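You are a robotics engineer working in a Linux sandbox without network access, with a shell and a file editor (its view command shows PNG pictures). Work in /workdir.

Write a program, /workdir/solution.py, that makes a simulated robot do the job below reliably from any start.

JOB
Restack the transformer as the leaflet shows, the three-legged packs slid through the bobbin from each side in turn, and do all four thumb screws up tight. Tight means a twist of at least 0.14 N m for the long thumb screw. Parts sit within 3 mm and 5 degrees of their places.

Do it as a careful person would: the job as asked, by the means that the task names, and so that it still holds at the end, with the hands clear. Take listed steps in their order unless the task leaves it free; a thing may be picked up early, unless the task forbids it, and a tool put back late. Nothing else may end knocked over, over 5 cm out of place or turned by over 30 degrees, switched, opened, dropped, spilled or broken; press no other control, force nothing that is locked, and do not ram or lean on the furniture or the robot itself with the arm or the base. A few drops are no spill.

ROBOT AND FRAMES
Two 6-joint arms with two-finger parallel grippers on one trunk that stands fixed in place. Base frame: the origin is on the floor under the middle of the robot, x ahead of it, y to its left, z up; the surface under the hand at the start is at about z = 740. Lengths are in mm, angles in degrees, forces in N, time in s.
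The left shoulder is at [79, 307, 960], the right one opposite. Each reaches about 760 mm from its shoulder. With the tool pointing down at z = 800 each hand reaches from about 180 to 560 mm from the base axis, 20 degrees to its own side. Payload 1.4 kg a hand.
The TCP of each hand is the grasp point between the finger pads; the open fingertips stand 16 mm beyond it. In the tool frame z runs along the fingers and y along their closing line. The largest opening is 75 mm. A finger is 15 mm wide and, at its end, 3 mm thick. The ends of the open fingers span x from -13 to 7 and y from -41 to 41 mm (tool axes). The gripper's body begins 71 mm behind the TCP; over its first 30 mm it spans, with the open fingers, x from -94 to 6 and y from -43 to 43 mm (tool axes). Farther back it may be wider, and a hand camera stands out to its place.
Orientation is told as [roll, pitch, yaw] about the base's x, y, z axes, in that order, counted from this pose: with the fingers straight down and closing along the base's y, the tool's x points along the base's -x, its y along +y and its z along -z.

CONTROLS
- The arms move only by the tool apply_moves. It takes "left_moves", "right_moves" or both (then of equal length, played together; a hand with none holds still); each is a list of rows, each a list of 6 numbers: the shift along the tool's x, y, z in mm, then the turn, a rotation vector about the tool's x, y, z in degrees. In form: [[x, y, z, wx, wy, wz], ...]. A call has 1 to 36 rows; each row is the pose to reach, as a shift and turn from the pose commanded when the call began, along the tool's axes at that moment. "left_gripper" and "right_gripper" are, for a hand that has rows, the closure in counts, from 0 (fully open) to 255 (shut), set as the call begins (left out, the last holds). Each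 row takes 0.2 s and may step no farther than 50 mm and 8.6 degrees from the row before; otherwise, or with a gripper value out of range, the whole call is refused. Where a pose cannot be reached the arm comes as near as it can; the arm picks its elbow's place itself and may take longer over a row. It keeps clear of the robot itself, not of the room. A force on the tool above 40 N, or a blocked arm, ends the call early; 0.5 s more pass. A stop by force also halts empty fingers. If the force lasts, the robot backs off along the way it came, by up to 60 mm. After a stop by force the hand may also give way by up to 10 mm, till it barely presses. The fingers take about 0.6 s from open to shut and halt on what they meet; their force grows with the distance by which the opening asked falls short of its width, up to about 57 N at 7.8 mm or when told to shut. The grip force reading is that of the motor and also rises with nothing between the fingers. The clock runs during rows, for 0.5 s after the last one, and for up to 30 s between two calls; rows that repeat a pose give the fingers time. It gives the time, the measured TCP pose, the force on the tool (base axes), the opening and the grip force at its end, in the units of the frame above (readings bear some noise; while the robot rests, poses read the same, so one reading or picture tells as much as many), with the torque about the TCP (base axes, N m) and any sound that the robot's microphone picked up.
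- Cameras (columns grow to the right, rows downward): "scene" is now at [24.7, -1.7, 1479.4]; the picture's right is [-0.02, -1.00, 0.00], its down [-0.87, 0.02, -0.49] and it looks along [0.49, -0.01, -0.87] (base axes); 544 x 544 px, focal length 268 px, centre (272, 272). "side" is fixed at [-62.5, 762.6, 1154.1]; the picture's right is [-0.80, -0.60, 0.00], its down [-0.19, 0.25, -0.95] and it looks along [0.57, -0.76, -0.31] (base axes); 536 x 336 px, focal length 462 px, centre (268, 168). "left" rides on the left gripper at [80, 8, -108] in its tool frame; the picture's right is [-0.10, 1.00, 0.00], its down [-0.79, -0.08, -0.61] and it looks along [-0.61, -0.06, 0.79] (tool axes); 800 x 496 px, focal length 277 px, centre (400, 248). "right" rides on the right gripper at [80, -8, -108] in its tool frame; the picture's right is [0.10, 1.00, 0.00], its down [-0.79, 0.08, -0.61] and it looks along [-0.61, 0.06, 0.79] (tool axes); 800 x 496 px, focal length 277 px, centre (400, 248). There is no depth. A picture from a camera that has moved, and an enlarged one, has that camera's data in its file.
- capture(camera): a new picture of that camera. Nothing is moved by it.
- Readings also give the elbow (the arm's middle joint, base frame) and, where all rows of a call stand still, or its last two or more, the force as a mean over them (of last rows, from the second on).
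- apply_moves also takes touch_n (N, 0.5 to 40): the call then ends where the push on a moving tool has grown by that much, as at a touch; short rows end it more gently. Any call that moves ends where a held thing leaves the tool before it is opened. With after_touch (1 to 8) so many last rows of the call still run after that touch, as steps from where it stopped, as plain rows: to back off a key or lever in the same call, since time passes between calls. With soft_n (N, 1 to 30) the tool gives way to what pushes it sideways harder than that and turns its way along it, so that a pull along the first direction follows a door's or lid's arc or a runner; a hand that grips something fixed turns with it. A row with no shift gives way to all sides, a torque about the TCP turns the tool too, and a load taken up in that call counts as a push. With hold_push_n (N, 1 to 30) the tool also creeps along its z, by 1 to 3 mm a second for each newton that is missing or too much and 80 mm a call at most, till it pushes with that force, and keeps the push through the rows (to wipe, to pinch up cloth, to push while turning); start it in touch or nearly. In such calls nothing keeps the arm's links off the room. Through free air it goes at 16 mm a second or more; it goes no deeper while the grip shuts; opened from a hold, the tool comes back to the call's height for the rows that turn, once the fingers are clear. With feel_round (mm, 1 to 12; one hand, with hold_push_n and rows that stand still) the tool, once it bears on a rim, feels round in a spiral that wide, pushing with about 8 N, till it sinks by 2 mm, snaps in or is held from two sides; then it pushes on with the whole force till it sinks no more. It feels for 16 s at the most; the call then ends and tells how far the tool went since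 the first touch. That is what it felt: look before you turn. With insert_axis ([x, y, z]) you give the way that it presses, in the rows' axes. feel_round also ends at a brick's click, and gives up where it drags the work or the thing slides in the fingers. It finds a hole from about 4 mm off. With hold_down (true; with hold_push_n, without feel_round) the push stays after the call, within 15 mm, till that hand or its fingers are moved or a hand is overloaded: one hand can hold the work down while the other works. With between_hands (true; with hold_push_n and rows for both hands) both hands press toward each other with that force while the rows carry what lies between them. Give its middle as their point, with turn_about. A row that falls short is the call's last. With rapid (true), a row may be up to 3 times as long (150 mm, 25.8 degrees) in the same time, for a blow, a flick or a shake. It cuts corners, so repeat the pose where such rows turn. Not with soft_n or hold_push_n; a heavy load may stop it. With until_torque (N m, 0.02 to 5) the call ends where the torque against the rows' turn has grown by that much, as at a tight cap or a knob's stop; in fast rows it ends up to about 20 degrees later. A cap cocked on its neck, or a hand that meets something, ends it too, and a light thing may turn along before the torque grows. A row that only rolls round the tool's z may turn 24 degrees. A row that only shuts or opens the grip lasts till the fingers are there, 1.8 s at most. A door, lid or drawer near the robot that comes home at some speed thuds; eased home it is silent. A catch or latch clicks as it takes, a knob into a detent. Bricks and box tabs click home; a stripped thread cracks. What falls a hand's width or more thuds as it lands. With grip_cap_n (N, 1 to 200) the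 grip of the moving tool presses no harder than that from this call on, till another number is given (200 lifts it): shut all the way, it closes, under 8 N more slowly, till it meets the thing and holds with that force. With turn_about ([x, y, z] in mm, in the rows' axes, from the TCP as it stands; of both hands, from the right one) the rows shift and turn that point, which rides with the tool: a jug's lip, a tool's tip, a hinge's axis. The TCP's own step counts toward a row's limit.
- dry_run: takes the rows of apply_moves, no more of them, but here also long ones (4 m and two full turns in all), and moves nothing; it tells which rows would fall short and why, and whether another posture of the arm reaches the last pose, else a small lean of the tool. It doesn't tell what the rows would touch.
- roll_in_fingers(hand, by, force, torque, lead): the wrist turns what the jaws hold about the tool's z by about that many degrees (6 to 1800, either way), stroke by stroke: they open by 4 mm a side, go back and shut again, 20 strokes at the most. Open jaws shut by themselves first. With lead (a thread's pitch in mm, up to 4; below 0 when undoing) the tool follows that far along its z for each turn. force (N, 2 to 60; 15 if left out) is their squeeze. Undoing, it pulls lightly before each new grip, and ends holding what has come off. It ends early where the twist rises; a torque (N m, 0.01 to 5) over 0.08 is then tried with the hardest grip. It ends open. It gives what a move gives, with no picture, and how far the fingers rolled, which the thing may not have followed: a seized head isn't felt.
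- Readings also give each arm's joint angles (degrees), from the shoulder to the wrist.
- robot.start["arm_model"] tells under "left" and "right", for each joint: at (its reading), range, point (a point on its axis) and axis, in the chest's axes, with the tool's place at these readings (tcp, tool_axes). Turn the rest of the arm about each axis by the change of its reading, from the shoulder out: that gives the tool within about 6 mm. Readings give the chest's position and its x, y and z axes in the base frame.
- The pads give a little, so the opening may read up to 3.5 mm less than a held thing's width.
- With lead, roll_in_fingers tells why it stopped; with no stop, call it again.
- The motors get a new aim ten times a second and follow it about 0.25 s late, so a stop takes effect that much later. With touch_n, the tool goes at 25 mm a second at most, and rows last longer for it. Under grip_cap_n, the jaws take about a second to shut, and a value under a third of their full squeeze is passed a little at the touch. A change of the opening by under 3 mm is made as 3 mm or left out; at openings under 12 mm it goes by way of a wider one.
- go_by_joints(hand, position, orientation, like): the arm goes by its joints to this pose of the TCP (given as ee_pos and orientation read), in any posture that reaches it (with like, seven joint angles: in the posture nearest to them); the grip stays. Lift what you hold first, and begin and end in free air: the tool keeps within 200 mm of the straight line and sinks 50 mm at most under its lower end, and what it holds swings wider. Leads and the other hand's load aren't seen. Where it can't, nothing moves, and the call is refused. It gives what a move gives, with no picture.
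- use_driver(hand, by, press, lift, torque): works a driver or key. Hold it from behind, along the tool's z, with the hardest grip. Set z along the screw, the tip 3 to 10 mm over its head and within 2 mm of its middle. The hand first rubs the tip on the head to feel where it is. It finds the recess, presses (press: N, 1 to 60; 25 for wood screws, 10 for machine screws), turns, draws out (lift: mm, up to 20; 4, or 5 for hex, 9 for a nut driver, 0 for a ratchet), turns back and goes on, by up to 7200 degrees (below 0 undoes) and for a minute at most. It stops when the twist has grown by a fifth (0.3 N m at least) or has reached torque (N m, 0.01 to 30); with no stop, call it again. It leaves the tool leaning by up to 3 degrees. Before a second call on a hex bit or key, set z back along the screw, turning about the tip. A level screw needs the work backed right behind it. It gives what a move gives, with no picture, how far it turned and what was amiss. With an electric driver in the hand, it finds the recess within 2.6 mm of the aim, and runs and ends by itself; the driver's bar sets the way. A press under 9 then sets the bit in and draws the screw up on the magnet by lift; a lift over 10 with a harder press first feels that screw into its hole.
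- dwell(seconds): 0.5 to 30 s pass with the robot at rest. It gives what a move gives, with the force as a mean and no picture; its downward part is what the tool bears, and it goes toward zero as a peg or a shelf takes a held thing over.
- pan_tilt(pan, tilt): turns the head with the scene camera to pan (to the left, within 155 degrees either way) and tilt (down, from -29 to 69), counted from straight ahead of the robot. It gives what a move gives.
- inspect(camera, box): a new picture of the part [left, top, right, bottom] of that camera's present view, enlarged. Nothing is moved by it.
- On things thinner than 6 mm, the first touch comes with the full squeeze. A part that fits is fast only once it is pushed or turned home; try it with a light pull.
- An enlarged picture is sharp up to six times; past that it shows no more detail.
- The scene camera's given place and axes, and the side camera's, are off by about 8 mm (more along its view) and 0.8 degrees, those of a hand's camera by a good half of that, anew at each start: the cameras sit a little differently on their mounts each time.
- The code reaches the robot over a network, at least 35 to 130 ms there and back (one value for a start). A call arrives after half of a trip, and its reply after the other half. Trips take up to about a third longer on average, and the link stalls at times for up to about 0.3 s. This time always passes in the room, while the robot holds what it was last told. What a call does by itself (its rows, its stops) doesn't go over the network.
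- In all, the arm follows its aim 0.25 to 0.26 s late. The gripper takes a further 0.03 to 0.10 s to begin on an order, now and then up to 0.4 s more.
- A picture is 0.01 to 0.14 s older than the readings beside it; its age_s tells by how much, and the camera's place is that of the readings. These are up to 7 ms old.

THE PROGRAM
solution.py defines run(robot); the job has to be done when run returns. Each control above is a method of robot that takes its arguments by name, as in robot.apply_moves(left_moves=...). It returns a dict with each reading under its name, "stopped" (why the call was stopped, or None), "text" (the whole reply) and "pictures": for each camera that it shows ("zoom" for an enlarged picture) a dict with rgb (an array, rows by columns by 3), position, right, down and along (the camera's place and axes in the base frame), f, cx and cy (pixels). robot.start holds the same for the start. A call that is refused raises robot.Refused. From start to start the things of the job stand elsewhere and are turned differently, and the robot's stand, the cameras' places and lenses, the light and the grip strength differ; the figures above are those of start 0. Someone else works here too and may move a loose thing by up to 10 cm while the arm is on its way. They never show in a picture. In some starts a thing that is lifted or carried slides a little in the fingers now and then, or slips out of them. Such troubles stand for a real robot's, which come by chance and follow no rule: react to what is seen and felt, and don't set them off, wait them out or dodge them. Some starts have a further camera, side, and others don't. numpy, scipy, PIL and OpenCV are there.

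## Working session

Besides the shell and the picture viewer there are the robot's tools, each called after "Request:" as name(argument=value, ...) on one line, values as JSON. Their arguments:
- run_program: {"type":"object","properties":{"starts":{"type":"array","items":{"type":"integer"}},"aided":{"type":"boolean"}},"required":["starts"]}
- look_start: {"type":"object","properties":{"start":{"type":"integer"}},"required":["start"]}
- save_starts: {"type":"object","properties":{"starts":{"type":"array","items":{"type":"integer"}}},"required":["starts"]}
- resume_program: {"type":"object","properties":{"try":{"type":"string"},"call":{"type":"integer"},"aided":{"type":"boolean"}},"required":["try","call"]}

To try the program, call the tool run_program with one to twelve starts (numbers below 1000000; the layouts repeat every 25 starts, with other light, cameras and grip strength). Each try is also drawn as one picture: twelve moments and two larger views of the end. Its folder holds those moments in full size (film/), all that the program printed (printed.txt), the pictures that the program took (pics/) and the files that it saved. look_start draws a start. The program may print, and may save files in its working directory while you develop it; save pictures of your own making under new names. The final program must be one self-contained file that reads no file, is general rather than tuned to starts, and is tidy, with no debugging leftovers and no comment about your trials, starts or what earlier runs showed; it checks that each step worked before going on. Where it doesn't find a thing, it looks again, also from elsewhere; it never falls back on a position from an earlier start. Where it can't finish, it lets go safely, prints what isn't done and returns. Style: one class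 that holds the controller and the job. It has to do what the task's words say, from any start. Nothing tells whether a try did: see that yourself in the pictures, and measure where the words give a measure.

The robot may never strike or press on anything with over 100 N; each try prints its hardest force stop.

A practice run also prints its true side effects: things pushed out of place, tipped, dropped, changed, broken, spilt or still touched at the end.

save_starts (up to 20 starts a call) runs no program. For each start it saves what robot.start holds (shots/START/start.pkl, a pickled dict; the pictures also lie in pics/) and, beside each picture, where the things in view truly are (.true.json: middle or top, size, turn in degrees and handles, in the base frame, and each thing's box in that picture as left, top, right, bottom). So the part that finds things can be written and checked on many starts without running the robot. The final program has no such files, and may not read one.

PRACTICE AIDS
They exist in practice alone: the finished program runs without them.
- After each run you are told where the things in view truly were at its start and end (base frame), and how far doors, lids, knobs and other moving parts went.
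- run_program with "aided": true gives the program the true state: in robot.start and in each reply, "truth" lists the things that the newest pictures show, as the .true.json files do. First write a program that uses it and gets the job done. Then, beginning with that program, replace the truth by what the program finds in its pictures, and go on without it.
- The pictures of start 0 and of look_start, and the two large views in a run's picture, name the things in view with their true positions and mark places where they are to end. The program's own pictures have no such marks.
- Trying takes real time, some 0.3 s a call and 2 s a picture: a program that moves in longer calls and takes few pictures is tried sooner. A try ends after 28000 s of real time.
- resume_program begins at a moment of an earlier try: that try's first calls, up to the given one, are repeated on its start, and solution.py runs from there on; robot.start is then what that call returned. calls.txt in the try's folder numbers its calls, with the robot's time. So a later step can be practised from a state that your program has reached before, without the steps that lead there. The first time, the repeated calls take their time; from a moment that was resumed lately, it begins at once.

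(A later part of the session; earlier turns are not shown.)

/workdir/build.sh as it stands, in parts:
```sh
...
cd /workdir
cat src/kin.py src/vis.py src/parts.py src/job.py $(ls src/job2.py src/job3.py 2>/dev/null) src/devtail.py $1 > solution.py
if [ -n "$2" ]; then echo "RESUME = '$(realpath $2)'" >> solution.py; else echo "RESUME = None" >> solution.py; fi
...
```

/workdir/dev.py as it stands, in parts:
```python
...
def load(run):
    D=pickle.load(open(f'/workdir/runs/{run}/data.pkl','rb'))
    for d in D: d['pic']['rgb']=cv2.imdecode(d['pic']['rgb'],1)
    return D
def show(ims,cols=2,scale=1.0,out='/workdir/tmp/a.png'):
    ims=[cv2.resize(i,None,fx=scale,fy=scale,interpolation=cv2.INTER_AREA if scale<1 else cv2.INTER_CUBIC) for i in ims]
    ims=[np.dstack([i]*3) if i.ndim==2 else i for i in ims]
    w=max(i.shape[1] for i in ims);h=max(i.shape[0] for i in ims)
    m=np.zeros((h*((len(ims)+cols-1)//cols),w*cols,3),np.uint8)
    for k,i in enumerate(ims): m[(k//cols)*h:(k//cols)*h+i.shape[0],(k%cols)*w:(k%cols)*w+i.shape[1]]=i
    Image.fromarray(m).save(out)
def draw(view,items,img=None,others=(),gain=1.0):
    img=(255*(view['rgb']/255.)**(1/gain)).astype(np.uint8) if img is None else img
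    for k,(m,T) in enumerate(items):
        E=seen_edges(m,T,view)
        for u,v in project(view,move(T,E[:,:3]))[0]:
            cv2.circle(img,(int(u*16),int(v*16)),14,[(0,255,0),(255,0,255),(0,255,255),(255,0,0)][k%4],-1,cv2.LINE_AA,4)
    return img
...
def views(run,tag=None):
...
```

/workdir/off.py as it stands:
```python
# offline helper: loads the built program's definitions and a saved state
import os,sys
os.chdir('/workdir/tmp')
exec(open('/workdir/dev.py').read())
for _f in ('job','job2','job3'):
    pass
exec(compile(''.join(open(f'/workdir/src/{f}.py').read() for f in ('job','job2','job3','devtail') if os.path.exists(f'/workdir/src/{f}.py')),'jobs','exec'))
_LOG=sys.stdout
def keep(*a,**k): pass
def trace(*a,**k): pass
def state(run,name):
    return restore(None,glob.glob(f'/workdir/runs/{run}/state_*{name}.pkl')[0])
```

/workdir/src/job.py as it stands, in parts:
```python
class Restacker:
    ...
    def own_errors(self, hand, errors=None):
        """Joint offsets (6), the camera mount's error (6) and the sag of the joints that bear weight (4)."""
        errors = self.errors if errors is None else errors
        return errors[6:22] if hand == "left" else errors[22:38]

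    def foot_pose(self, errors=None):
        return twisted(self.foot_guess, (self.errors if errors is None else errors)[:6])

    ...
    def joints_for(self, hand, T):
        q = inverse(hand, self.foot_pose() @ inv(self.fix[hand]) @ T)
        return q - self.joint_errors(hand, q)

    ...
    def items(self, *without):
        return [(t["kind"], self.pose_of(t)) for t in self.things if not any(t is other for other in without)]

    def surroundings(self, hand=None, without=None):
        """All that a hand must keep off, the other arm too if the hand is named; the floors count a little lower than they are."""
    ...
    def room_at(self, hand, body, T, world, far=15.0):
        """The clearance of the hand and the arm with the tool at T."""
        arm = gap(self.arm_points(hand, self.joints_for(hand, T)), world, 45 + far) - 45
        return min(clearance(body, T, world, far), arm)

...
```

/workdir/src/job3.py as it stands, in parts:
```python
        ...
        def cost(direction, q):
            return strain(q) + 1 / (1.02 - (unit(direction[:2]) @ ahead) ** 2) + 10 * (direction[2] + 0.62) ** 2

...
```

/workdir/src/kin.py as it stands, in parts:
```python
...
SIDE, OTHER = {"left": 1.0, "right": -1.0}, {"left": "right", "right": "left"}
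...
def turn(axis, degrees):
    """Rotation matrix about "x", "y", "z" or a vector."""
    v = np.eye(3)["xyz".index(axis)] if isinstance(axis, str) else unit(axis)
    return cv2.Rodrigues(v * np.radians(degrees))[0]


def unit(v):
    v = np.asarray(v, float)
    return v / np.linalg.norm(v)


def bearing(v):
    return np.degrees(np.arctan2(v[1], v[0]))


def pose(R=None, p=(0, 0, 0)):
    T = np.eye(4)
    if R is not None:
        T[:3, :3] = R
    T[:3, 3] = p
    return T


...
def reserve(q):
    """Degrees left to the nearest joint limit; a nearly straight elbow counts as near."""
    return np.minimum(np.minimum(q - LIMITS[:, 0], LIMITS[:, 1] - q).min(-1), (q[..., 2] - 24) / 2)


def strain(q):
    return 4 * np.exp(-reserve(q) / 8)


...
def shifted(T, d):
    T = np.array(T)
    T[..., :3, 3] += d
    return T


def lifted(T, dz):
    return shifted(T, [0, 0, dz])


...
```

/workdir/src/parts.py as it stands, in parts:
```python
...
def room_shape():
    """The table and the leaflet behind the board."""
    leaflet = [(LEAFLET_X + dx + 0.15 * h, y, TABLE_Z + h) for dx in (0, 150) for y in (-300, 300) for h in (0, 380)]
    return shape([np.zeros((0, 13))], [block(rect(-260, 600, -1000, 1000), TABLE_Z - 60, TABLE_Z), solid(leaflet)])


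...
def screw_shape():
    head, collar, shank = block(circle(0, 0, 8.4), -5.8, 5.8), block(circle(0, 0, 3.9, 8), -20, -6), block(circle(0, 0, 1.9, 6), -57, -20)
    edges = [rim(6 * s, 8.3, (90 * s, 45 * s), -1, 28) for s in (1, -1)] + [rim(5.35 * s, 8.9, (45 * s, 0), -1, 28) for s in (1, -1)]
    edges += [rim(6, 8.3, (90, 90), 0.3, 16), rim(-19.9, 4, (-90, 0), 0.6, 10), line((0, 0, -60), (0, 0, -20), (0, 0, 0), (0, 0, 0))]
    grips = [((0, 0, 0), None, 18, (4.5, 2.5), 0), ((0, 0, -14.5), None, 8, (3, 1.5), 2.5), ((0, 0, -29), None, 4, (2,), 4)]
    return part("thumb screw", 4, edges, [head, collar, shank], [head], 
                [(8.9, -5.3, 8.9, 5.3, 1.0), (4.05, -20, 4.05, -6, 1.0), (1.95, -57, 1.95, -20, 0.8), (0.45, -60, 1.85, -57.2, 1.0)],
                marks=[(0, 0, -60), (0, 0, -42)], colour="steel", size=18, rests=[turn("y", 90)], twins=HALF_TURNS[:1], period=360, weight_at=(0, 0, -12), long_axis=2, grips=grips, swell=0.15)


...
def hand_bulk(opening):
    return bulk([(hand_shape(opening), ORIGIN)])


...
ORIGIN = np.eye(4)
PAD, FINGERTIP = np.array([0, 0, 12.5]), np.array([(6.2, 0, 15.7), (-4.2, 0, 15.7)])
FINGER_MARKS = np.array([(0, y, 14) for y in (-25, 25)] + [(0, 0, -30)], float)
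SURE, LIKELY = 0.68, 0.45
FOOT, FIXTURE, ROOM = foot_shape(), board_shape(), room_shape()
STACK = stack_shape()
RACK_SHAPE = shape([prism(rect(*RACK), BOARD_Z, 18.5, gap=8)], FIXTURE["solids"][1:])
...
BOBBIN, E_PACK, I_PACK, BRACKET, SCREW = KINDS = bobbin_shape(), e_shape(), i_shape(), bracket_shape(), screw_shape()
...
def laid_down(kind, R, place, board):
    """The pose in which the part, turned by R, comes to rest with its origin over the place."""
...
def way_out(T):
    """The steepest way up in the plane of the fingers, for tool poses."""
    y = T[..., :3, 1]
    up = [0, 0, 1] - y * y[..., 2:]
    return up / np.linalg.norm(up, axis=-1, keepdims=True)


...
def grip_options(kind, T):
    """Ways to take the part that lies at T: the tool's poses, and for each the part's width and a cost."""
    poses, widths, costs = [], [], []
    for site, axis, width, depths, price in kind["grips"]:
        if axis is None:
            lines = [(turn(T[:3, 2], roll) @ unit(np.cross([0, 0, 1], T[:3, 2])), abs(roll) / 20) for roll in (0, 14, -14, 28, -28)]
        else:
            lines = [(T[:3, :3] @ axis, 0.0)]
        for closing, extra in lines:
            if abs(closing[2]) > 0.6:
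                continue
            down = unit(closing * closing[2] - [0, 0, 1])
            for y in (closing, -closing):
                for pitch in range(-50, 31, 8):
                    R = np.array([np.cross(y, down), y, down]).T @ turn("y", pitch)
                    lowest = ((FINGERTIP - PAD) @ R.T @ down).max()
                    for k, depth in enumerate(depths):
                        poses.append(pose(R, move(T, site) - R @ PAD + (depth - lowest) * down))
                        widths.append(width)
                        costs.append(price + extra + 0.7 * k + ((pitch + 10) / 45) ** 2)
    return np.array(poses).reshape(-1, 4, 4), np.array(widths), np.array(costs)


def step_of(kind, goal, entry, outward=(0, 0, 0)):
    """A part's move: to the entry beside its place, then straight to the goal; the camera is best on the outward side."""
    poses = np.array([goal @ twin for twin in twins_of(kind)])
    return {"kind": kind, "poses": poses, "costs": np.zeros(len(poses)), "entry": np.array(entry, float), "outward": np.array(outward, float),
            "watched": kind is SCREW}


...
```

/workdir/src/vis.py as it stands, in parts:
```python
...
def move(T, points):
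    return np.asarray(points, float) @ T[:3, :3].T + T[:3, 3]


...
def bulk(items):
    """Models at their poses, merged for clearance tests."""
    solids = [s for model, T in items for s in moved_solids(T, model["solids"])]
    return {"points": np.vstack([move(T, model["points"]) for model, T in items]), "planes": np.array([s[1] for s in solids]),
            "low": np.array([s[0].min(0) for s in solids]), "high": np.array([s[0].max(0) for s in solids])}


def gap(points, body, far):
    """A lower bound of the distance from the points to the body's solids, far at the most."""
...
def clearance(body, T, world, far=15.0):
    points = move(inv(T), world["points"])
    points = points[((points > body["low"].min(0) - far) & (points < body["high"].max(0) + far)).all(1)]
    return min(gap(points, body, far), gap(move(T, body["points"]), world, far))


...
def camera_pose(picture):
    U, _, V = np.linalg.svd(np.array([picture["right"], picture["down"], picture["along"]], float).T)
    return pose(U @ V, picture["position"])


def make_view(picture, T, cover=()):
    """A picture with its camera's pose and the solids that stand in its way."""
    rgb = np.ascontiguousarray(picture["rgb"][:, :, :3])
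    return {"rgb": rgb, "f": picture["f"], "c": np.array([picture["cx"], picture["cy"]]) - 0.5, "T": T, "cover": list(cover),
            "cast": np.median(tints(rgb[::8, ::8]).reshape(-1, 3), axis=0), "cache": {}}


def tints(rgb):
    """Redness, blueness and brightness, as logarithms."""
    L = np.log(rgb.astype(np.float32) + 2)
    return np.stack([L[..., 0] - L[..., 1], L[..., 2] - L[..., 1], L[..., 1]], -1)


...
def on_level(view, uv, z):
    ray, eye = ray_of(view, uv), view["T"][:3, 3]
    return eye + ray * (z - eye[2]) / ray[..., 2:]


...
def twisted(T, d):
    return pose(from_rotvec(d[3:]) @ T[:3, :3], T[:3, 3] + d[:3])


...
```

```bash
cd /workdir && python3 - <<'EOF'
p='src/parts.py'; s=open(p).read()
s=s.replace('''                        costs.append(price + extra + 0.7 * k + ((pitch + 10) / 45) ** 2)
''','''                        costs.append(price + extra + 0.7 * k + ((pitch + 10) / 45) ** 2)
    for y in (T[:3, 2], -T[:3, 2]) if kind is SCREW and abs(T[2, 2]) < 0.6 else ():
        down = unit(y * y[2] - [0, 0, 1])
        for pitch in range(-54, 31, 6):
            R = np.array([np.cross(y, down), y, down]).T @ turn("y", pitch)
            for site, price in BESIDE_COLLAR:
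                poses.append(pose(R, T[:3, 3] - R @ site))
                widths.append(12)
                costs.append(price + ((pitch + 10) / 45) ** 2)
''')
s=s.replace('''SURE, LIKELY = 0.68, 0.45
''','''BESIDE_COLLAR = (((1, 0, 20.6), 5), ((11.3, 0, 11), 5.5), ((-12.9, 0, 13.9), 6))
SURE, LIKELY = 0.68, 0.45
''')
s=s.replace('''    """Ways to take the part that lies at T: the tool's poses, and for each the part's width and a cost."""''','''    """Ways to take the part that lies at T: the tool's poses, and for each the part's width and a cost.
    In a tight spot a screw can also be taken by the two faces of its head."""''')
s=s.replace("((0, 0, -29), None, 4, (2,), 4)]","((0, 0, -29), None, 4, (2,), 4), ((0, 0, -45), None, 4, (2,), 5)]")
open(p,'w').write(s)
EOF
cat > t37.py <<'EOF'
exec(open('/workdir/off.py').read())
job=state('019_start0','step10')
job.things=[t for t in job.things if t['kind'] is not SCREW]
def best_pick(kind,T,world):
    picks,widths,costs=grip_options(kind,T); out=None
    for hand in SIDE:
        q=job.joints_for(hand,picks)
        able=np.flatnonzero(np.minimum(reserve(q),reserve(job.joints_for(hand,shifted(picks,40*way_out(picks))))+3)>4)
        for i in able[np.argsort((costs+strain(q))[able])]:
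            if out and costs[i]>out[0]: continue
            room=min(job.room_at(hand,hand_bulk(min(int(widths[i])+6,75)),shifted(picks[i],d*way_out(picks[i])),world,6) for d in (0,14,34))
            if room>1.2: out=(round(costs[i],1),hand,widths[i],round(room,1)); break
    return out
rng=np.random.default_rng(1)
world=job.surroundings(); rack=bulk([(RACK_SHAPE,ORIGIN)])
for fx,fy in ((510,30),(510,80),(460,-20),(410,130),(410,-70)):
    job.foot_guess=pose(None,(fx,fy,774)); job.errors[:]=0
    n=0; bad=[]; w=[]
    while n<60:
        c=np.array([rng.uniform(60,170),rng.uniform(-330,-110)]); yaw=rng.uniform(0,360)
        R=turn('z',yaw)@turn('y',90); T=laid_down(SCREW,R,c+27*R[:2,2],ORIGIN)
        if clearance(bulk([(SCREW,ORIGIN)]),T,rack)<0.5 or clearance(bulk([(SCREW,ORIGIN)]),T,bulk(job.rails))<0: continue
        n+=1; b=best_pick(SCREW,T,world)
        if b is None: bad.append((*c.round(),*T[:2,3].round()))
        else: w.append(b[2])
    print(fx,fy,len(bad),np.unique(w,return_counts=True),np.array(bad).astype(int).tolist())
job=state('022_start0','n6'); T=twisted(ORIGIN,np.array([142.27,-162.51,-14.38,-53.7,68.01,62.38])); print(best_pick(SCREW,T,job.surroundings()))
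EOF
time python3 t37.py
```

```text
510 30 13 (array([ 4,  8, 12, 18]), array([ 2, 11, 14, 20])) [[164, -261, 140, -249], [158, -237, 136, -251], [151, -135, 137, -158], [155, -191, 165, -216], [145, -214, 161, -193], [155, -169, 133, -185], [165, -155, 152, -179], [156, -238, 180, -225], [162, -193, 182, -175], [166, -229, 180, -252], [164, -187, 141, -201], [151, -291, 133, -310], [149, -127, 136, -150]]
510 80 23 (array([ 8, 12, 18]), array([ 6,  5, 26])) [[139, -118, 141, -145], [138, -171, 147, -196], [158, -131, 180, -146], [162, -138, 180, -118], [158, -169, 135, -154], [163, -132, 157, -158], [147, -220, 151, -193], [130, -252, 136, -225], [140, -224, 146, -250], [155, -129, 137, -149], [168, -169, 181, -193], [150, -256, 140, -281], [165, -280, 179, -257], [155, -127, 180, -138], [148, -134, 175, -138], [153, -173, 162, -148], [164, -153, 158, -127], [169, -120, 193, -106], [148, -257, 134, -234], [147, -245, 164, -266], [166, -153, 139, -147], [143, -127, 120, -113], [154, -140, 135, -121]]
460 -20 9 (array([ 4,  8, 12, 18]), array([ 5, 10,  7, 29])) [[155, -240, 171, -219], [168, -216, 192, -228], [169, -199, 145, -212], [157, -186, 181, -199], [151, -120, 163, -144], [147, -120, 171, -132], [147, -228, 168, -245], [159, -127, 181, -142], [136, -126, 109, -124]]
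410 130 10 (array([ 4,  8, 12, 18]), array([ 6,  9,  2, 33])) [[157, -180, 135, -195], [169, -189, 149, -171], [158, -232, 134, -220], [166, -179, 188, -194], [135, -140, 153, -161], [133, -294, 147, -271], [166, -276, 184, -256], [123, -130, 146, -144], [150, -180, 137, -203], [135, -196, 142, -170]]
410 -70 8 (array([ 4,  8, 12, 18]), array([ 5, 13,  3, 31])) [[150, -149, 130, -131], [169, -164, 184, -187], [147, -177, 159, -153], [167, -182, 147, -165], [164, -229, 183, -210], [131, -257, 137, -231], [147, -126, 161, -103], [152, -176, 171, -156]]
None
real	1m16.285s
user	1m15.273s
sys	0m0.126s
```

```bash
cd /workdir && python3 - <<'EOF'
import json,glob,sys,numpy as np
for n in range(12):
    T={}
    for f in glob.glob(f'/workdir/shots/{n}/pics/*.true.json'):
        for t in json.load(open(f))['things']: T[(t['name'],tuple(t['centre']))]=t
    E=[t['centre'] for t in T.values() if 'core pack' in t['name']]
    F=np.array([min(e[0] for e in E)+95,(min(e[1] for e in E)+max(e[1] for e in E))/2,774])
    print(n,F[:2],[(t['name'][-10:],(np.array(t['centre'])-F).astype(int).tolist(),t['size'],t['yaw'],t['tilt'],t['foot_top_z']) for t in T.values() if not any(w in t['name'] for w in ('screw','bracket','bobbin','pack','foot','board'))])
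EOF
python3 - <<'EOF'
import pickle,cv2,numpy as np
ims=[cv2.imread(f'/workdir/shots/{n}/pics/000_scene.png') for n in (0,3,5,8,9,11)]
ims=[cv2.resize(i[60:300,130:450],None,fx=1.5,fy=1.5,interpolation=cv2.INTER_CUBIC) for i in ims]
cv2.imwrite('/workdir/tmp/a.png',np.vstack([np.hstack(ims[:3]),np.hstack(ims[3:])]))
EOF
```

```text
0 [510.  30.] []
1 [410. -70.] []
2 [510.  30.] []
3 [510.  30.] []
4 [410.  30.] []
5 [410. 130.] []
6 [410.  80.] []
7 [510.  80.] []
8 [410.  30.] []
9 [410. 130.] []
10 [410. -70.] []
11 [460. -20.] []
```

View /workdir/tmp/a.png

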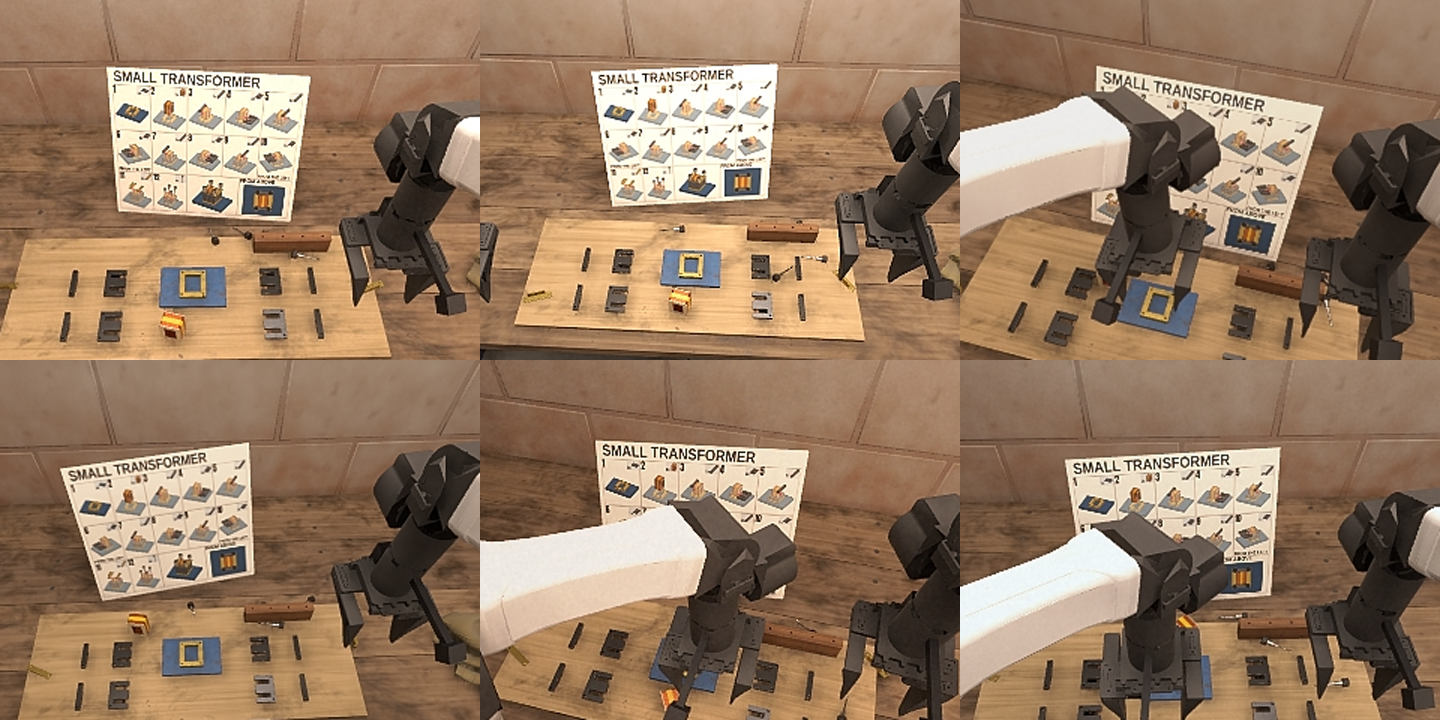

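```bash
cd /workdir && cat dev.py | head -60; ls runs/008_start25 runs/008_start25/pics | head -30; python3 - <<'EOF'
import pickle,glob
seen=set()
for f in glob.glob('/workdir/runs/*/views.pkl'):
    fh=open(f,'rb')
    while True:
        try: d=pickle.load(fh)
        except Exception: break
        for t in d.get('truth') or []:
            if 'leaf' in t['name'] and str(t) not in seen: seen.add(str(t)); print(f,t)
EOF
```

```text
import sys,pickle,os,time,glob
for _f in ('kin','vis','parts','arm'):
    if os.path.exists(f'/workdir/src/{_f}.py'): exec(compile(open(f'/workdir/src/{_f}.py').read(),_f,'exec'))
from PIL import Image
np.set_printoptions(precision=2,suppress=True,linewidth=200)
def load(run):
    D=pickle.load(open(f'/workdir/runs/{run}/data.pkl','rb'))
    for d in D: d['pic']['rgb']=cv2.imdecode(d['pic']['rgb'],1)
    return D
def show(ims,cols=2,scale=1.0,out='/workdir/tmp/a.png'):
    ims=[cv2.resize(i,None,fx=scale,fy=scale,interpolation=cv2.INTER_AREA if scale<1 else cv2.INTER_CUBIC) for i in ims]
    ims=[np.dstack([i]*3) if i.ndim==2 else i for i in ims]
    w=max(i.shape[1] for i in ims);h=max(i.shape[0] for i in ims)
    m=np.zeros((h*((len(ims)+cols-1)//cols),w*cols,3),np.uint8)
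    for k,i in enumerate(ims): m[(k//cols)*h:(k//cols)*h+i.shape[0],(k%cols)*w:(k%cols)*w+i.shape[1]]=i
    Image.fromarray(m).save(out)
def draw(view,items,img=None,others=(),gain=1.0):
    img=(255*(view['rgb']/255.)**(1/gain)).astype(np.uint8) if img is None else img
    for k,(m,T) in enumerate(items):
        E=seen_edges(m,T,view)
        for u,v in project(view,move(T,E[:,:3]))[0]:
            cv2.circle(img,(int(u*16),int(v*16)),14,[(0,255,0),(255,0,255),(0,255,255),(255,0,0)][k%4],-1,cv2.LINE_AA,4)
    return img
def ortho(view,T,x,y,res=10,grid=0):
    u,v=np.meshgrid(np.arange(x[0],x[1],1/res),np.arange(y[1],y[0],-1/res))
    img=sample(view['rgb'],project(view,move(T,np.dstack([u,v,0*u])))[0])
    if grid:
        for a in np.arange(np.ceil(x[0]/grid)*grid,x[1],grid):
            for b in np.arange(np.ceil(y[0]/grid)*grid,y[1],grid):
                cv2.circle(img,(int(round((a-x[0])*res)),int(round((y[1]-b)*res))),2 if a==0 or b==0 else 1,(0,255,0) if a%10==0 and b%10==0 else (255,0,255),-1)
    return img
def fit_shape(build,par,free,groups,spread,reaches=(1.2,0.8,0.5,0.3,0.3),others=()):
    """groups: list of [views,T]"""
    par=dict(par)
    for reach in reaches:
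        M=build(**par); Ms=[build(**{**par,k:par[k]+1e-4}) for k in free]
        H=np.eye(len(free))*0.05; g=np.zeros(len(free)); ms=[]
        for G in groups:
            f=refine(M,G[1],G[0],spread,reaches=(reach,reach)); G[1]=T=f['T']; ms.append(f['match'])
            Js=[];ys=[];ws=[]
            for v in G[0]:
                E=seen_edges(M,T,v); Es=[seen_edges(m,T,v) for m in Ms]
                if not len(E) or any(len(e)!=len(E) for e in Es): continue
                P,uv,n,depth=edge_geometry(v,T,E); sc=v['f']/depth
                off,firm=edge_offsets(v,uv,n,max(reach*np.median(sc),1.5))
                lat=np.c_[n,-((uv-v['c'])*n).sum(1)/v['f']]@v['T'][:3,:3].T
                J=np.c_[lat,np.radians(np.cross(P-T[:3,3],lat)),np.array([np.clip(((move(T,e[:,:3])-P)*lat).sum(1)/1e-4,-3,3) for e in Es]).T]
                y=off/sc; Js.append(J);ys.append(y);ws.append(firm*E[:,12]/(1+(y/(0.5*reach))**2)**2)
            if not Js: continue
            J=np.vstack(Js);y=np.concatenate(ys);w=np.concatenate(ws)
            A=J.T@(J*w[:,None]);b=J.T@(w*y);A[:6,:6]+=np.diag(0.1/np.array(spread)**2)
            K=A[6:,:6]@np.linalg.inv(A[:6,:6]); H+=A[6:,6:]-K@A[:6,6:]; g+=b[6:]-K@b[:6]
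        d=np.linalg.solve(H,g)
        for k,x in zip(free,d): par[k]+=x
    print({k:round(float(par[k]),2) for k in free},'match',np.round(np.mean(ms),3))
    return par
def views(run,tag=None):
    out=[]
    with open(f'/workdir/runs/{run}/views.pkl','rb') as f:
        while True:
runs/008_start25:
calls.txt
film
film.png
log.txt
pics
printed.txt
solution.py

runs/008_start25/pics:
000_left.json
000_left.png
000_right.json
000_right.png
000_scene.json
000_scene.png
000_side.json
000_side.png
007_scene.json
007_scene.pngTraceback (most recent call last):
  File "<stdin>", line 9, in <module>
TypeError: string indices must be integers, not 'str'
```

```bash
cd /workdir && cat > t38.py <<'EOF'
exec(open('/workdir/dev.py').read())
import json
def leaflet(view):
    red, blue, light = np.moveaxis(tints(cv2.blur(view['rgb'],(2,2))) - view['cast'], -1, 0)
    return ((light>0.45)&(blue-red>0.12)).astype(np.uint8)
ims=[]
for s in range(25,37):
    f=sorted(glob.glob(f'/workdir/runs/008_start{s}/pics/*_scene.json'))[1]
    j=json.load(open(f)); j['rgb']=np.array(Image.open(f[:-4]+'png'))
    if s==25: print({k:v for k,v in j.items() if k!='rgb'})
    v=make_view(j,camera_pose(j))
    m=leaflet(v)
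    m=cv2.morphologyEx(m,cv2.MORPH_CLOSE,np.ones((7,7),np.uint8))
    n,lab,st,ce=cv2.connectedComponentsWithStats(m)
    k=lab[150,272]
    im=v['rgb'].copy()
    cnt=max(cv2.findContours((lab==k).astype(np.uint8),0,1)[0],key=len)
    Q=cv2.approxPolyDP(cv2.convexHull(cnt),8,True)[:,0].astype(float)
    cv2.polylines(im,[Q.astype(np.int32)],True,(0,255,0))
    ims.append(im[40:300,130:420])
    b=Q[np.argsort(-Q[:,1])[:2]]; b=b[np.argsort(b[:,0])]; B=on_level(v,b,740)
    t=Q[np.argsort(Q[:,1])[:2]]; t=t[np.argsort(t[:,0])]
    W=np.linalg.norm(B[0]-B[1]); zs=np.arange(800,1200,2.); ws=[abs(np.linalg.norm(np.diff(on_level(v,t,z),axis=0))-W) for z in zs]; z=zs[np.argmin(ws)]; Tp=on_level(v,t,z)
    F=[(510,30),(410,-70),(510,30),(510,30),(410,30),(410,130),(410,80),(510,80),(410,30),(410,130),(410,-70),(460,-20)][s-25]
    print(s,len(Q),(B[:,:2]-F).round().ravel(),round(W),'top',z-740,(Tp[:,:2]-B[:,:2]).mean(0).round())
show(ims,4,1.2)
EOF
python3 t38.py
```

```text
{'position': [28.3, 0.0, 1482.9], 'right': [0.0001, -1.0, 0.0], 'down': [-0.8487, -0.0001, -0.5288], 'along': [0.5288, 0.0001, -0.8487], 'f': 220.8, 'cx': 272.0, 'cy': 272.0, 'age_s': 0.024}
25 5 [ 244.  -60.  244. -225.] 165 top 458.0 [-208.  107.]
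26 4 [ 305.  222.  239. -203.] 429 top 262.0 [133. -21.]
27 4 [-744.  589. -746. -648.] 1237 top 458.0 [2860.   -4.]
28 4 [ 201.  220.  253. -194.] 417 top 262.0 [142.  17.]
29 4 [-666.  605. -668. -665.] 1270 top 458.0 [3434.   -3.]
30 4 [-611.  459. -610. -719.] 1177 top 458.0 [2090.    1.]
31 4 [-626.  521. -625. -681.] 1201 top 458.0 [2311.    2.]
32 5 [ 241.  216.  269. -120.] 337 top 352.0 [-42.   1.]
33 4 [-621.  567. -622. -627.] 1195 top 458.0 [2243.   -0.]
34 4 [-629.  474. -629. -734.] 1207 top 458.0 [2395.   -1.]
35 4 [-646.  688. -645. -548.] 1236 top 458.0 [2832.    0.]
36 4 [ 213.  196.  236. -221.] 417 top 264.0 [143.   9.]
```

View /workdir/tmp/a.png

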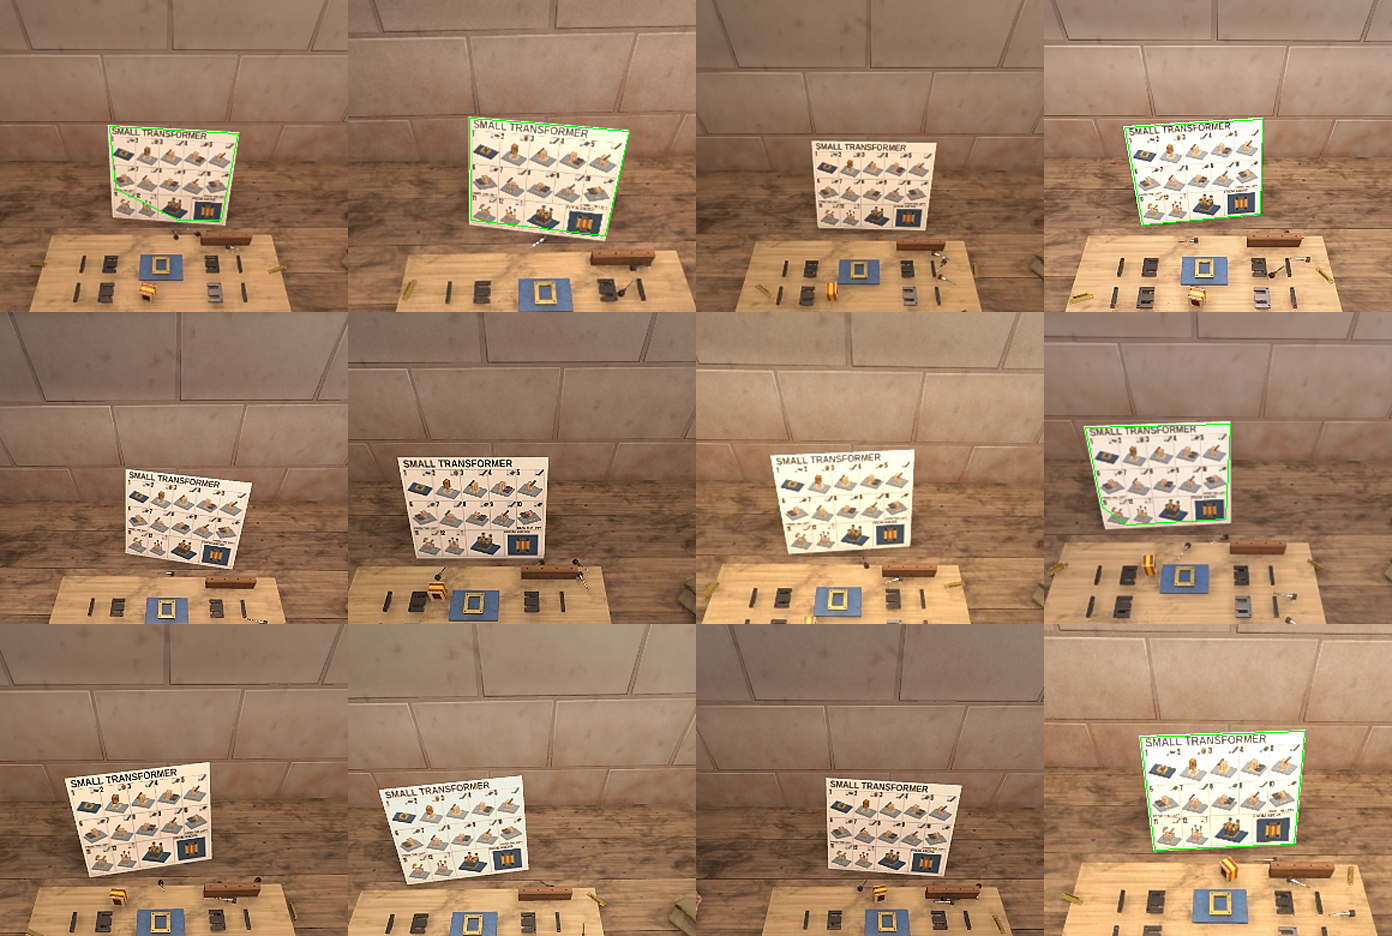

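```bash
cd /workdir && sed -i 's/(LEAFLET_X + dx + 0.15 \* h, y, TABLE_Z + h) for dx in (0, 150) for y in (-300, 300) for h in (0, 380)/(LEAFLET_X + dx + 0.48 * h, y, TABLE_Z + h) for dx in (0, 150) for y in (-300, 300) for h in (0, 290)/' src/parts.py && grep -n "leaflet = " src/parts.py && python3 - <<'EOF'
s=open('/workdir/t37.py').read()
s=s.replace("c=np.array([rng.uniform(60,170),rng.uniform(-330,-110)])","c=np.array([rng.uniform(120,160),rng.uniform(-320,-120)])").replace("n<60","n<40").replace("(510,30),(510,80),(460,-20),(410,130),(410,-70)","(510,30),(510,80),(460,-20),(410,130)")
open('/workdir/t37.py','w').write(s)
EOF
time python3 t37.py
```

```text
33:    leaflet = [(LEAFLET_X + dx + 0.48 * h, y, TABLE_Z + h) for dx in (0, 150) for y in (-300, 300) for h in (0, 290)]
510 30 18 (array([ 4, 12, 18]), array([ 4, 11,  7])) [[158, -258, 134, -245], [141, -297, 121, -316], [151, -197, 175, -211], [144, -268, 158, -291], [140, -218, 141, -245], [153, -143, 139, -166], [134, -211, 143, -186], [143, -152, 139, -179], [159, -165, 166, -191], [150, -201, 174, -214], [140, -163, 133, -137], [151, -215, 167, -193], [150, -231, 157, -205], [154, -174, 133, -190], [132, -163, 131, -136], [149, -265, 167, -245], [158, -161, 145, -184], [153, -308, 176, -293]]
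510 80 26 (array([ 4,  8, 12, 18]), array([3, 1, 7, 3])) [[157, -196, 177, -177], [152, -163, 176, -176], [147, -181, 161, -158], [146, -131, 130, -109], [122, -306, 146, -293], [153, -284, 134, -304], [153, -135, 139, -158], [145, -244, 133, -268], [148, -153, 131, -132], [158, -158, 185, -161], [146, -264, 139, -290], [142, -146, 151, -120], [157, -149, 162, -122], [150, -257, 133, -237], [149, -127, 151, -154], [148, -175, 158, -201], [156, -139, 178, -154], [157, -145, 175, -125], [150, -248, 173, -234], [156, -173, 133, -159], [144, -174, 163, -155], [133, -131, 159, -137], [157, -140, 152, -166], [152, -220, 156, -193], [145, -249, 151, -222], [127, -306, 151, -294]]
460 -20 1 (array([ 4, 12, 18]), array([ 5, 17, 17])) [[131, -127, 109, -111]]
410 130 1 (array([ 4,  8, 12, 18]), array([ 4,  7, 11, 17])) [[135, -144, 122, -120]]
None
real	0m49.852s
user	0m49.775s
sys	0m0.052s
```

```bash
cd /workdir && cat > t39.py <<'EOF'
exec(open('/workdir/off.py').read())
job=state('022_start0','n6'); world=job.surroundings()
T=twisted(ORIGIN,np.array([142.27,-162.51,-13,-53.7,68.01,62.38])); print(T[:3,2],move(T,(0,0,-27)), job.own_errors('right')[:6], job.foot_pose()[:3,3])
picks,widths,costs=grip_options(SCREW,T); hand='right'
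q=job.joints_for(hand,picks); r0=reserve(q); r1=reserve(job.joints_for(hand,shifted(picks,40*way_out(picks))))
rows=[]
for i in np.flatnonzero(r0>-4):
    room=[job.room_at(hand,hand_bulk(int(widths[i])+6),shifted(picks[i],d*way_out(picks[i])),world,6) for d in (0,14,34)]
    rows.append((min(room),widths[i],costs[i],r0[i],r1[i],*room,*picks[i][:3,2],*q[i]))
rows=np.array(sorted(rows,reverse=True)); print(rows[:16].round(1))
V=views('022_start0')[-1]; V['cache']={}
show([draw(V,[(SCREW,T),(FIXTURE,ORIGIN)])],1,1.3)
EOF
python3 t39.py
```

```text
[0.23 0.96 0.15] [ 136.03 -188.46  -17.08] [ 0.03 -0.09  0.38  0.42  1.81 -1.55] [510.6   23.77 772.94]
[[  0.7  12.    5.7   3.3   1.3   0.7   6.    6.    0.5   0.   -0.9  14.9  76.6  30.7  42.   96.2  30.4]
 [ -2.3  12.    5.8  13.7  13.1  -2.3   5.1   6.    0.6  -0.   -0.8  15.9  67.3  51.4  25.4  99.7  30.4]
 [ -4.1  12.    5.2   9.7   8.5  -4.1  -0.1   6.    0.5   0.   -0.9  15.5  69.9  43.4  36.1  96.6  31. ]
 [ -4.3  12.    6.5  28.3  28.6  -4.3  -1.1   6.    0.8  -0.1  -0.6  19.1  57.9  80.6 -10.4 110.4  28. ]
 [ -4.9  12.    6.2  24.6  24.6  -4.9   1.4   6.    0.7  -0.1  -0.7  18.   59.4  73.2   0.9 106.8  29.2]
 [ -5.3  12.    6.   19.9  19.7  -5.3   3.3   6.    0.7  -0.   -0.7  16.9  62.4  63.8  12.6 103.2  30. ]
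 [ -5.8   8.    3.3   8.2   9.6  -5.5  -5.8  -1.6   0.3   0.4  -0.9  12.9  71.7  40.5  42.9  72.7 -59.4]
 [ -5.9   8.    4.    8.3   9.7  -5.9  -4.8  -1.4   0.3   0.4  -0.9  12.9  71.5  40.6  43.   72.7 -59.3]
 [ -5.9   8.    3.5  14.   15.3  -5.7  -5.9  -1.6   0.3   0.5  -0.8  10.5  66.9  52.   32.9  64.6 -60.3]
 [ -6.3   8.    4.4  17.8  19.2  -6.1  -6.3  -0.9   0.4   0.6  -0.7   8.1  64.2  59.6  24.7  56.4 -60.7]
 [ -6.3   8.    4.2  14.1  15.3  -6.1  -6.3  -1.1   0.3   0.5  -0.8  10.5  66.6  52.1  33.   64.7 -60.3]
 [ -6.5  12.    5.3  17.4  16.8  -6.5  -2.1   6.    0.6  -0.   -0.8  16.6  63.3  58.8  22.1 100.1  31. ]
 [ -6.8  18.    0.8   4.6   6.4  -6.5  -6.8  -1.4   0.3   0.4  -0.9  14.2  75.2  33.3  46.2  73.3 -58.1]
 [ -6.8   4.    4.7   2.2   4.3  -6.8  -5.9  -1.7   0.3   0.2  -0.9  13.9  77.3  28.4  53.1  80.1 -59.2]
 [ -6.9   8.    3.7  17.8  19.1  -5.8  -6.9  -1.6   0.4   0.6  -0.7   8.1  64.5  59.5  24.6  56.4 -60.7]
 [ -6.9  18.    1.   11.9  13.3  -6.7  -6.9  -1.4   0.3   0.5  -0.8  11.8  68.9  47.8  34.5  65.3 -59. ]]
```

View /workdir/tmp/a.png

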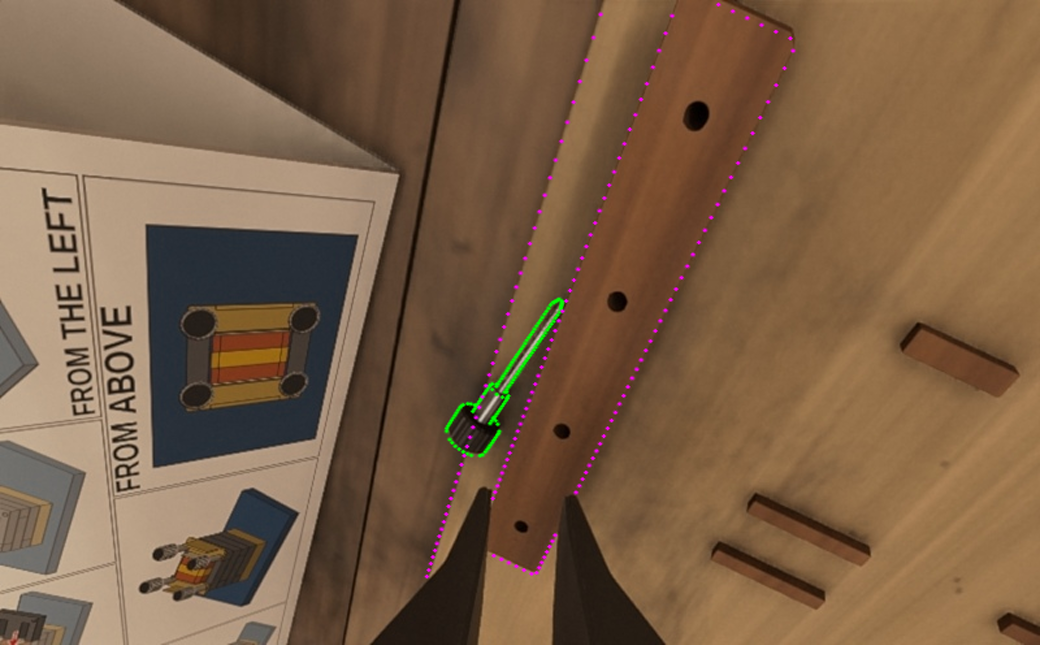

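```bash
cd /workdir && cat > t40.py <<'EOF'
exec(open('/workdir/off.py').read())
job=state('019_start0','step10')
job.things=[t for t in job.things if t['kind'] is not SCREW]
def family(T):
    a=T[:3,2]; out=[]
    for name,devs in (('ax0',(0,)),('ax13',(13,-13)),('ax26',(26,-26))):
      for dev in devs:
        for level in (1,0):
          c=turn('z',dev)@unit(a*[1,1,level]); down=unit(c*c[2]-[0,0,1])
          for y in (c,-c):
            for pitch in range(-63,10,3):
                R=np.array([np.cross(y,down),y,down]).T@turn('y',pitch)
                for k,site in enumerate(((1,0,20.6),(11.3,0,11),(11.3,0,15),(9.6,0,19.2))): out.append((name+'_%d'%k,12,pose(R,T[:3,3]-R@site)))
    for name,devs in (('ra0',(0,)),('ra16',(16,-16)),('ra32',(32,-32))):
      for dev in devs:
        for roll in (0,12,-12,24,-24,36,-36):
          c=turn('z',dev)@turn(a,roll)@unit(np.cross([0,0,1],a)); down=unit(c*c[2]-[0,0,1])
          for y in (c,-c):
            for pitch in range(-62,31,4):
                R=np.array([np.cross(y,down),y,down]).T@turn('y',pitch); lowest=((FINGERTIP-PAD)@R.T@down).max()
                for z,w,depth in ((0,18,2),(-14.5,8,1.5),(-29,4,1.5),(-45,4,1.5)): out.append((name+'_%d'%w,w,pose(R,move(T,(0,0,z))-R@PAD+(depth-lowest)*down)))
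    return np.array([o[0] for o in out]),np.array([o[1] for o in out]),np.array([o[2] for o in out])
rng=np.random.default_rng(1)
world=job.surroundings(); rack=bulk([(RACK_SHAPE,ORIGIN)]); near=bulk([(FIXTURE,lifted(ORIGIN,-1)),(ROOM,lifted(ORIGIN,-1))])
res=[]
for fx,fy in ((510,30),(510,80)):
    job.foot_guess=pose(None,(fx,fy,774)); job.errors[:]=0
    n=0
    while n<14:
        c=np.array([rng.uniform(125,155),rng.uniform(-310,-130)]); yaw=rng.uniform(0,360)
        R=turn('z',yaw)@turn('y',90); T=laid_down(SCREW,R,c+27*R[:2,2],ORIGIN)
        if not res: T=twisted(ORIGIN,np.array([142.27,-162.51,-13,-53.7,68.01,62.38]))
        if clearance(bulk([(SCREW,ORIGIN)]),T,rack)<0.5: continue
        n+=1; names,W,P=family(T); hand='right'
        r=np.minimum(reserve(job.joints_for(hand,P)),reserve(job.joints_for(hand,shifted(P,40*way_out(P))))+3)
        best={}
        for i in np.flatnonzero((r>2)&(r<16)):
            b=hand_bulk(int(W[i])+6); pts=move(P[i],b['points'][b['points'][:,2]>-40])
            if gap(pts,near,6)<max(1.2,best.get(names[i],0)): continue
            room=min(clearance(b,shifted(P[i],d*way_out(P[i])),world,6) for d in (0,14))
            if room>max(1.2,best.get(names[i],0)): best[names[i]]=room
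        res.append(best); print(fy,T[:3,3].round(),round(bearing(T[:3,2])),' '.join('%s:%.0f'%kv for kv in sorted(best.items())),flush=True)
EOF
time timeout 570 python3 t40.py
```

```text
30 [ 142. -163.  -13.] 76 ax13_1:4 ax13_2:4 ax13_3:4 ax26_1:4 ax26_2:5 ax26_3:3
30 [ 131. -290.  -12.] -90 
30 [ 157. -286.  -24.] -58 ax0_1:1 ax0_2:2 ax0_3:3 ax13_1:6 ax13_2:6 ax13_3:6 ax26_0:4 ax26_1:6 ax26_2:6 ax26_3:6
30 [ 141. -245.  -12.] -89 ax0_1:6 ax0_2:6 ax0_3:5 ax13_1:3 ax13_2:3 ax13_3:2
30 [ 157. -301.  -25.] -71 ax0_1:5 ax0_2:5 ax0_3:6 ax13_0:4 ax13_1:6 ax13_2:6 ax13_3:6 ax26_0:4 ax26_1:6 ax26_2:6 ax26_3:6
30 [ 117. -330.  -12.] -128 ax0_1:2 ax0_2:3 ax0_3:4 ax13_0:2 ax13_1:5 ax13_2:5 ax13_3:4 ax26_0:4 ax26_1:4 ax26_2:5 ax26_3:5 ra0_18:6 ra0_4:1 ra0_8:4 ra16_18:6 ra16_4:1 ra16_8:6 ra32_18:6 ra32_8:4
30 [ 141. -133.  -12.] 101 ax0_1:6 ax0_2:5 ax0_3:4 ax13_1:4 ax13_2:4 ax13_3:3 ax26_2:2
30 [ 135. -173.  -12.] -122 
30 [ 139. -145.  -12.] 76 ax13_1:1 ax13_2:1 ax26_1:2 ax26_2:2
30 [ 162. -323.  -25.] -63 ax0_0:5 ax0_1:6 ax0_2:6 ax0_3:6 ax13_0:6 ax13_1:6 ax13_2:6 ax13_3:6 ax26_0:6 ax26_1:6 ax26_2:6 ax26_3:6 ra32_18:3 ra32_8:1
30 [ 161. -221.  -25.] -68 ax0_0:2 ax0_1:6 ax0_2:6 ax0_3:6 ax13_0:4 ax13_1:6 ax13_2:6 ax13_3:6 ax26_0:4 ax26_1:6 ax26_2:6 ax26_3:6
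30 [ 144. -187.  -12.] 71 ax0_1:1 ax0_2:1 ax13_1:4 ax13_2:5 ax13_3:4 ax26_1:6 ax26_2:6 ax26_3:6
30 [ 154. -239.  -24.] 92 ax0_1:6 ax0_2:6 ax0_3:6 ax13_1:5 ax13_2:6 ax13_3:5 ax26_2:1 ax26_3:2
30 [ 139. -186.  -12.] -98 ax13_1:2 ax13_2:2
80 [ 161. -197.  -24.] -75 ax0_1:4 ax0_2:4 ax0_3:3 ax13_0:1 ax13_1:6 ax13_2:6 ax13_3:6 ax26_1:2 ax26_2:3 ax26_3:1
80 [ 133. -143.  -12.] 106 
80 [ 164. -194.  -25.] 54 ax26_1:2 ax26_2:5 ax26_3:3 ra32_18:3 ra32_8:2
80 [ 146. -212.  -13.] 106 ax0_1:6 ax0_2:6 ax0_3:6 ax13_1:6 ax13_2:6 ax13_3:6 ax26_1:2 ax26_2:4 ax26_3:3
80 [ 148. -314.  -13.] -96 ax0_0:3 ax0_1:6 ax0_2:6 ax0_3:6 ax13_0:5 ax13_1:6 ax13_2:6 ax13_3:6 ax26_0:4 ax26_1:6 ax26_2:6 ax26_3:6 ra0_18:3 ra16_18:6 ra16_8:4 ra32_18:6 ra32_8:4
80 [ 134. -213.  -12.] 83 
80 [ 132. -159.  -12.] -87 
80 [ 134. -109.  -12.] 103 ax0_2:2 ax0_3:3 ax13_0:3 ax13_1:3 ax13_2:5 ax13_3:6 ax26_0:6 ax26_1:5 ax26_2:5 ax26_3:6 ra16_18:3 ra32_18:3
80 [ 154. -204.  -22.] 75 ax13_1:6 ax13_2:4 ax13_3:6 ax26_1:4 ax26_2:4 ax26_3:3
80 [ 143. -281.  -12.] 109 ax0_1:6 ax0_2:6 ax0_3:5 ax13_1:6 ax13_2:6 ax13_3:6 ax26_1:5 ax26_2:5 ax26_3:5
80 [ 171. -285.  -25.] -54 ax0_0:2 ax0_1:5 ax0_2:6 ax0_3:6 ax13_0:6 ax13_1:6 ax13_2:6 ax13_3:6 ax26_0:6 ax26_1:6 ax26_2:6 ax26_3:6 ra32_18:3 ra32_8:2
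80 [ 133. -142.  -12.] 90 
80 [ 164. -240.  -25.] 48 ax26_1:3 ax26_2:6 ax26_3:5 ra32_18:4 ra32_8:3
80 [ 141. -190.  -12.] -118 ax26_1:3 ax26_2:3 ra32_4:1
real	0m10.542s
user	0m10.519s
sys	0m0.122s
```

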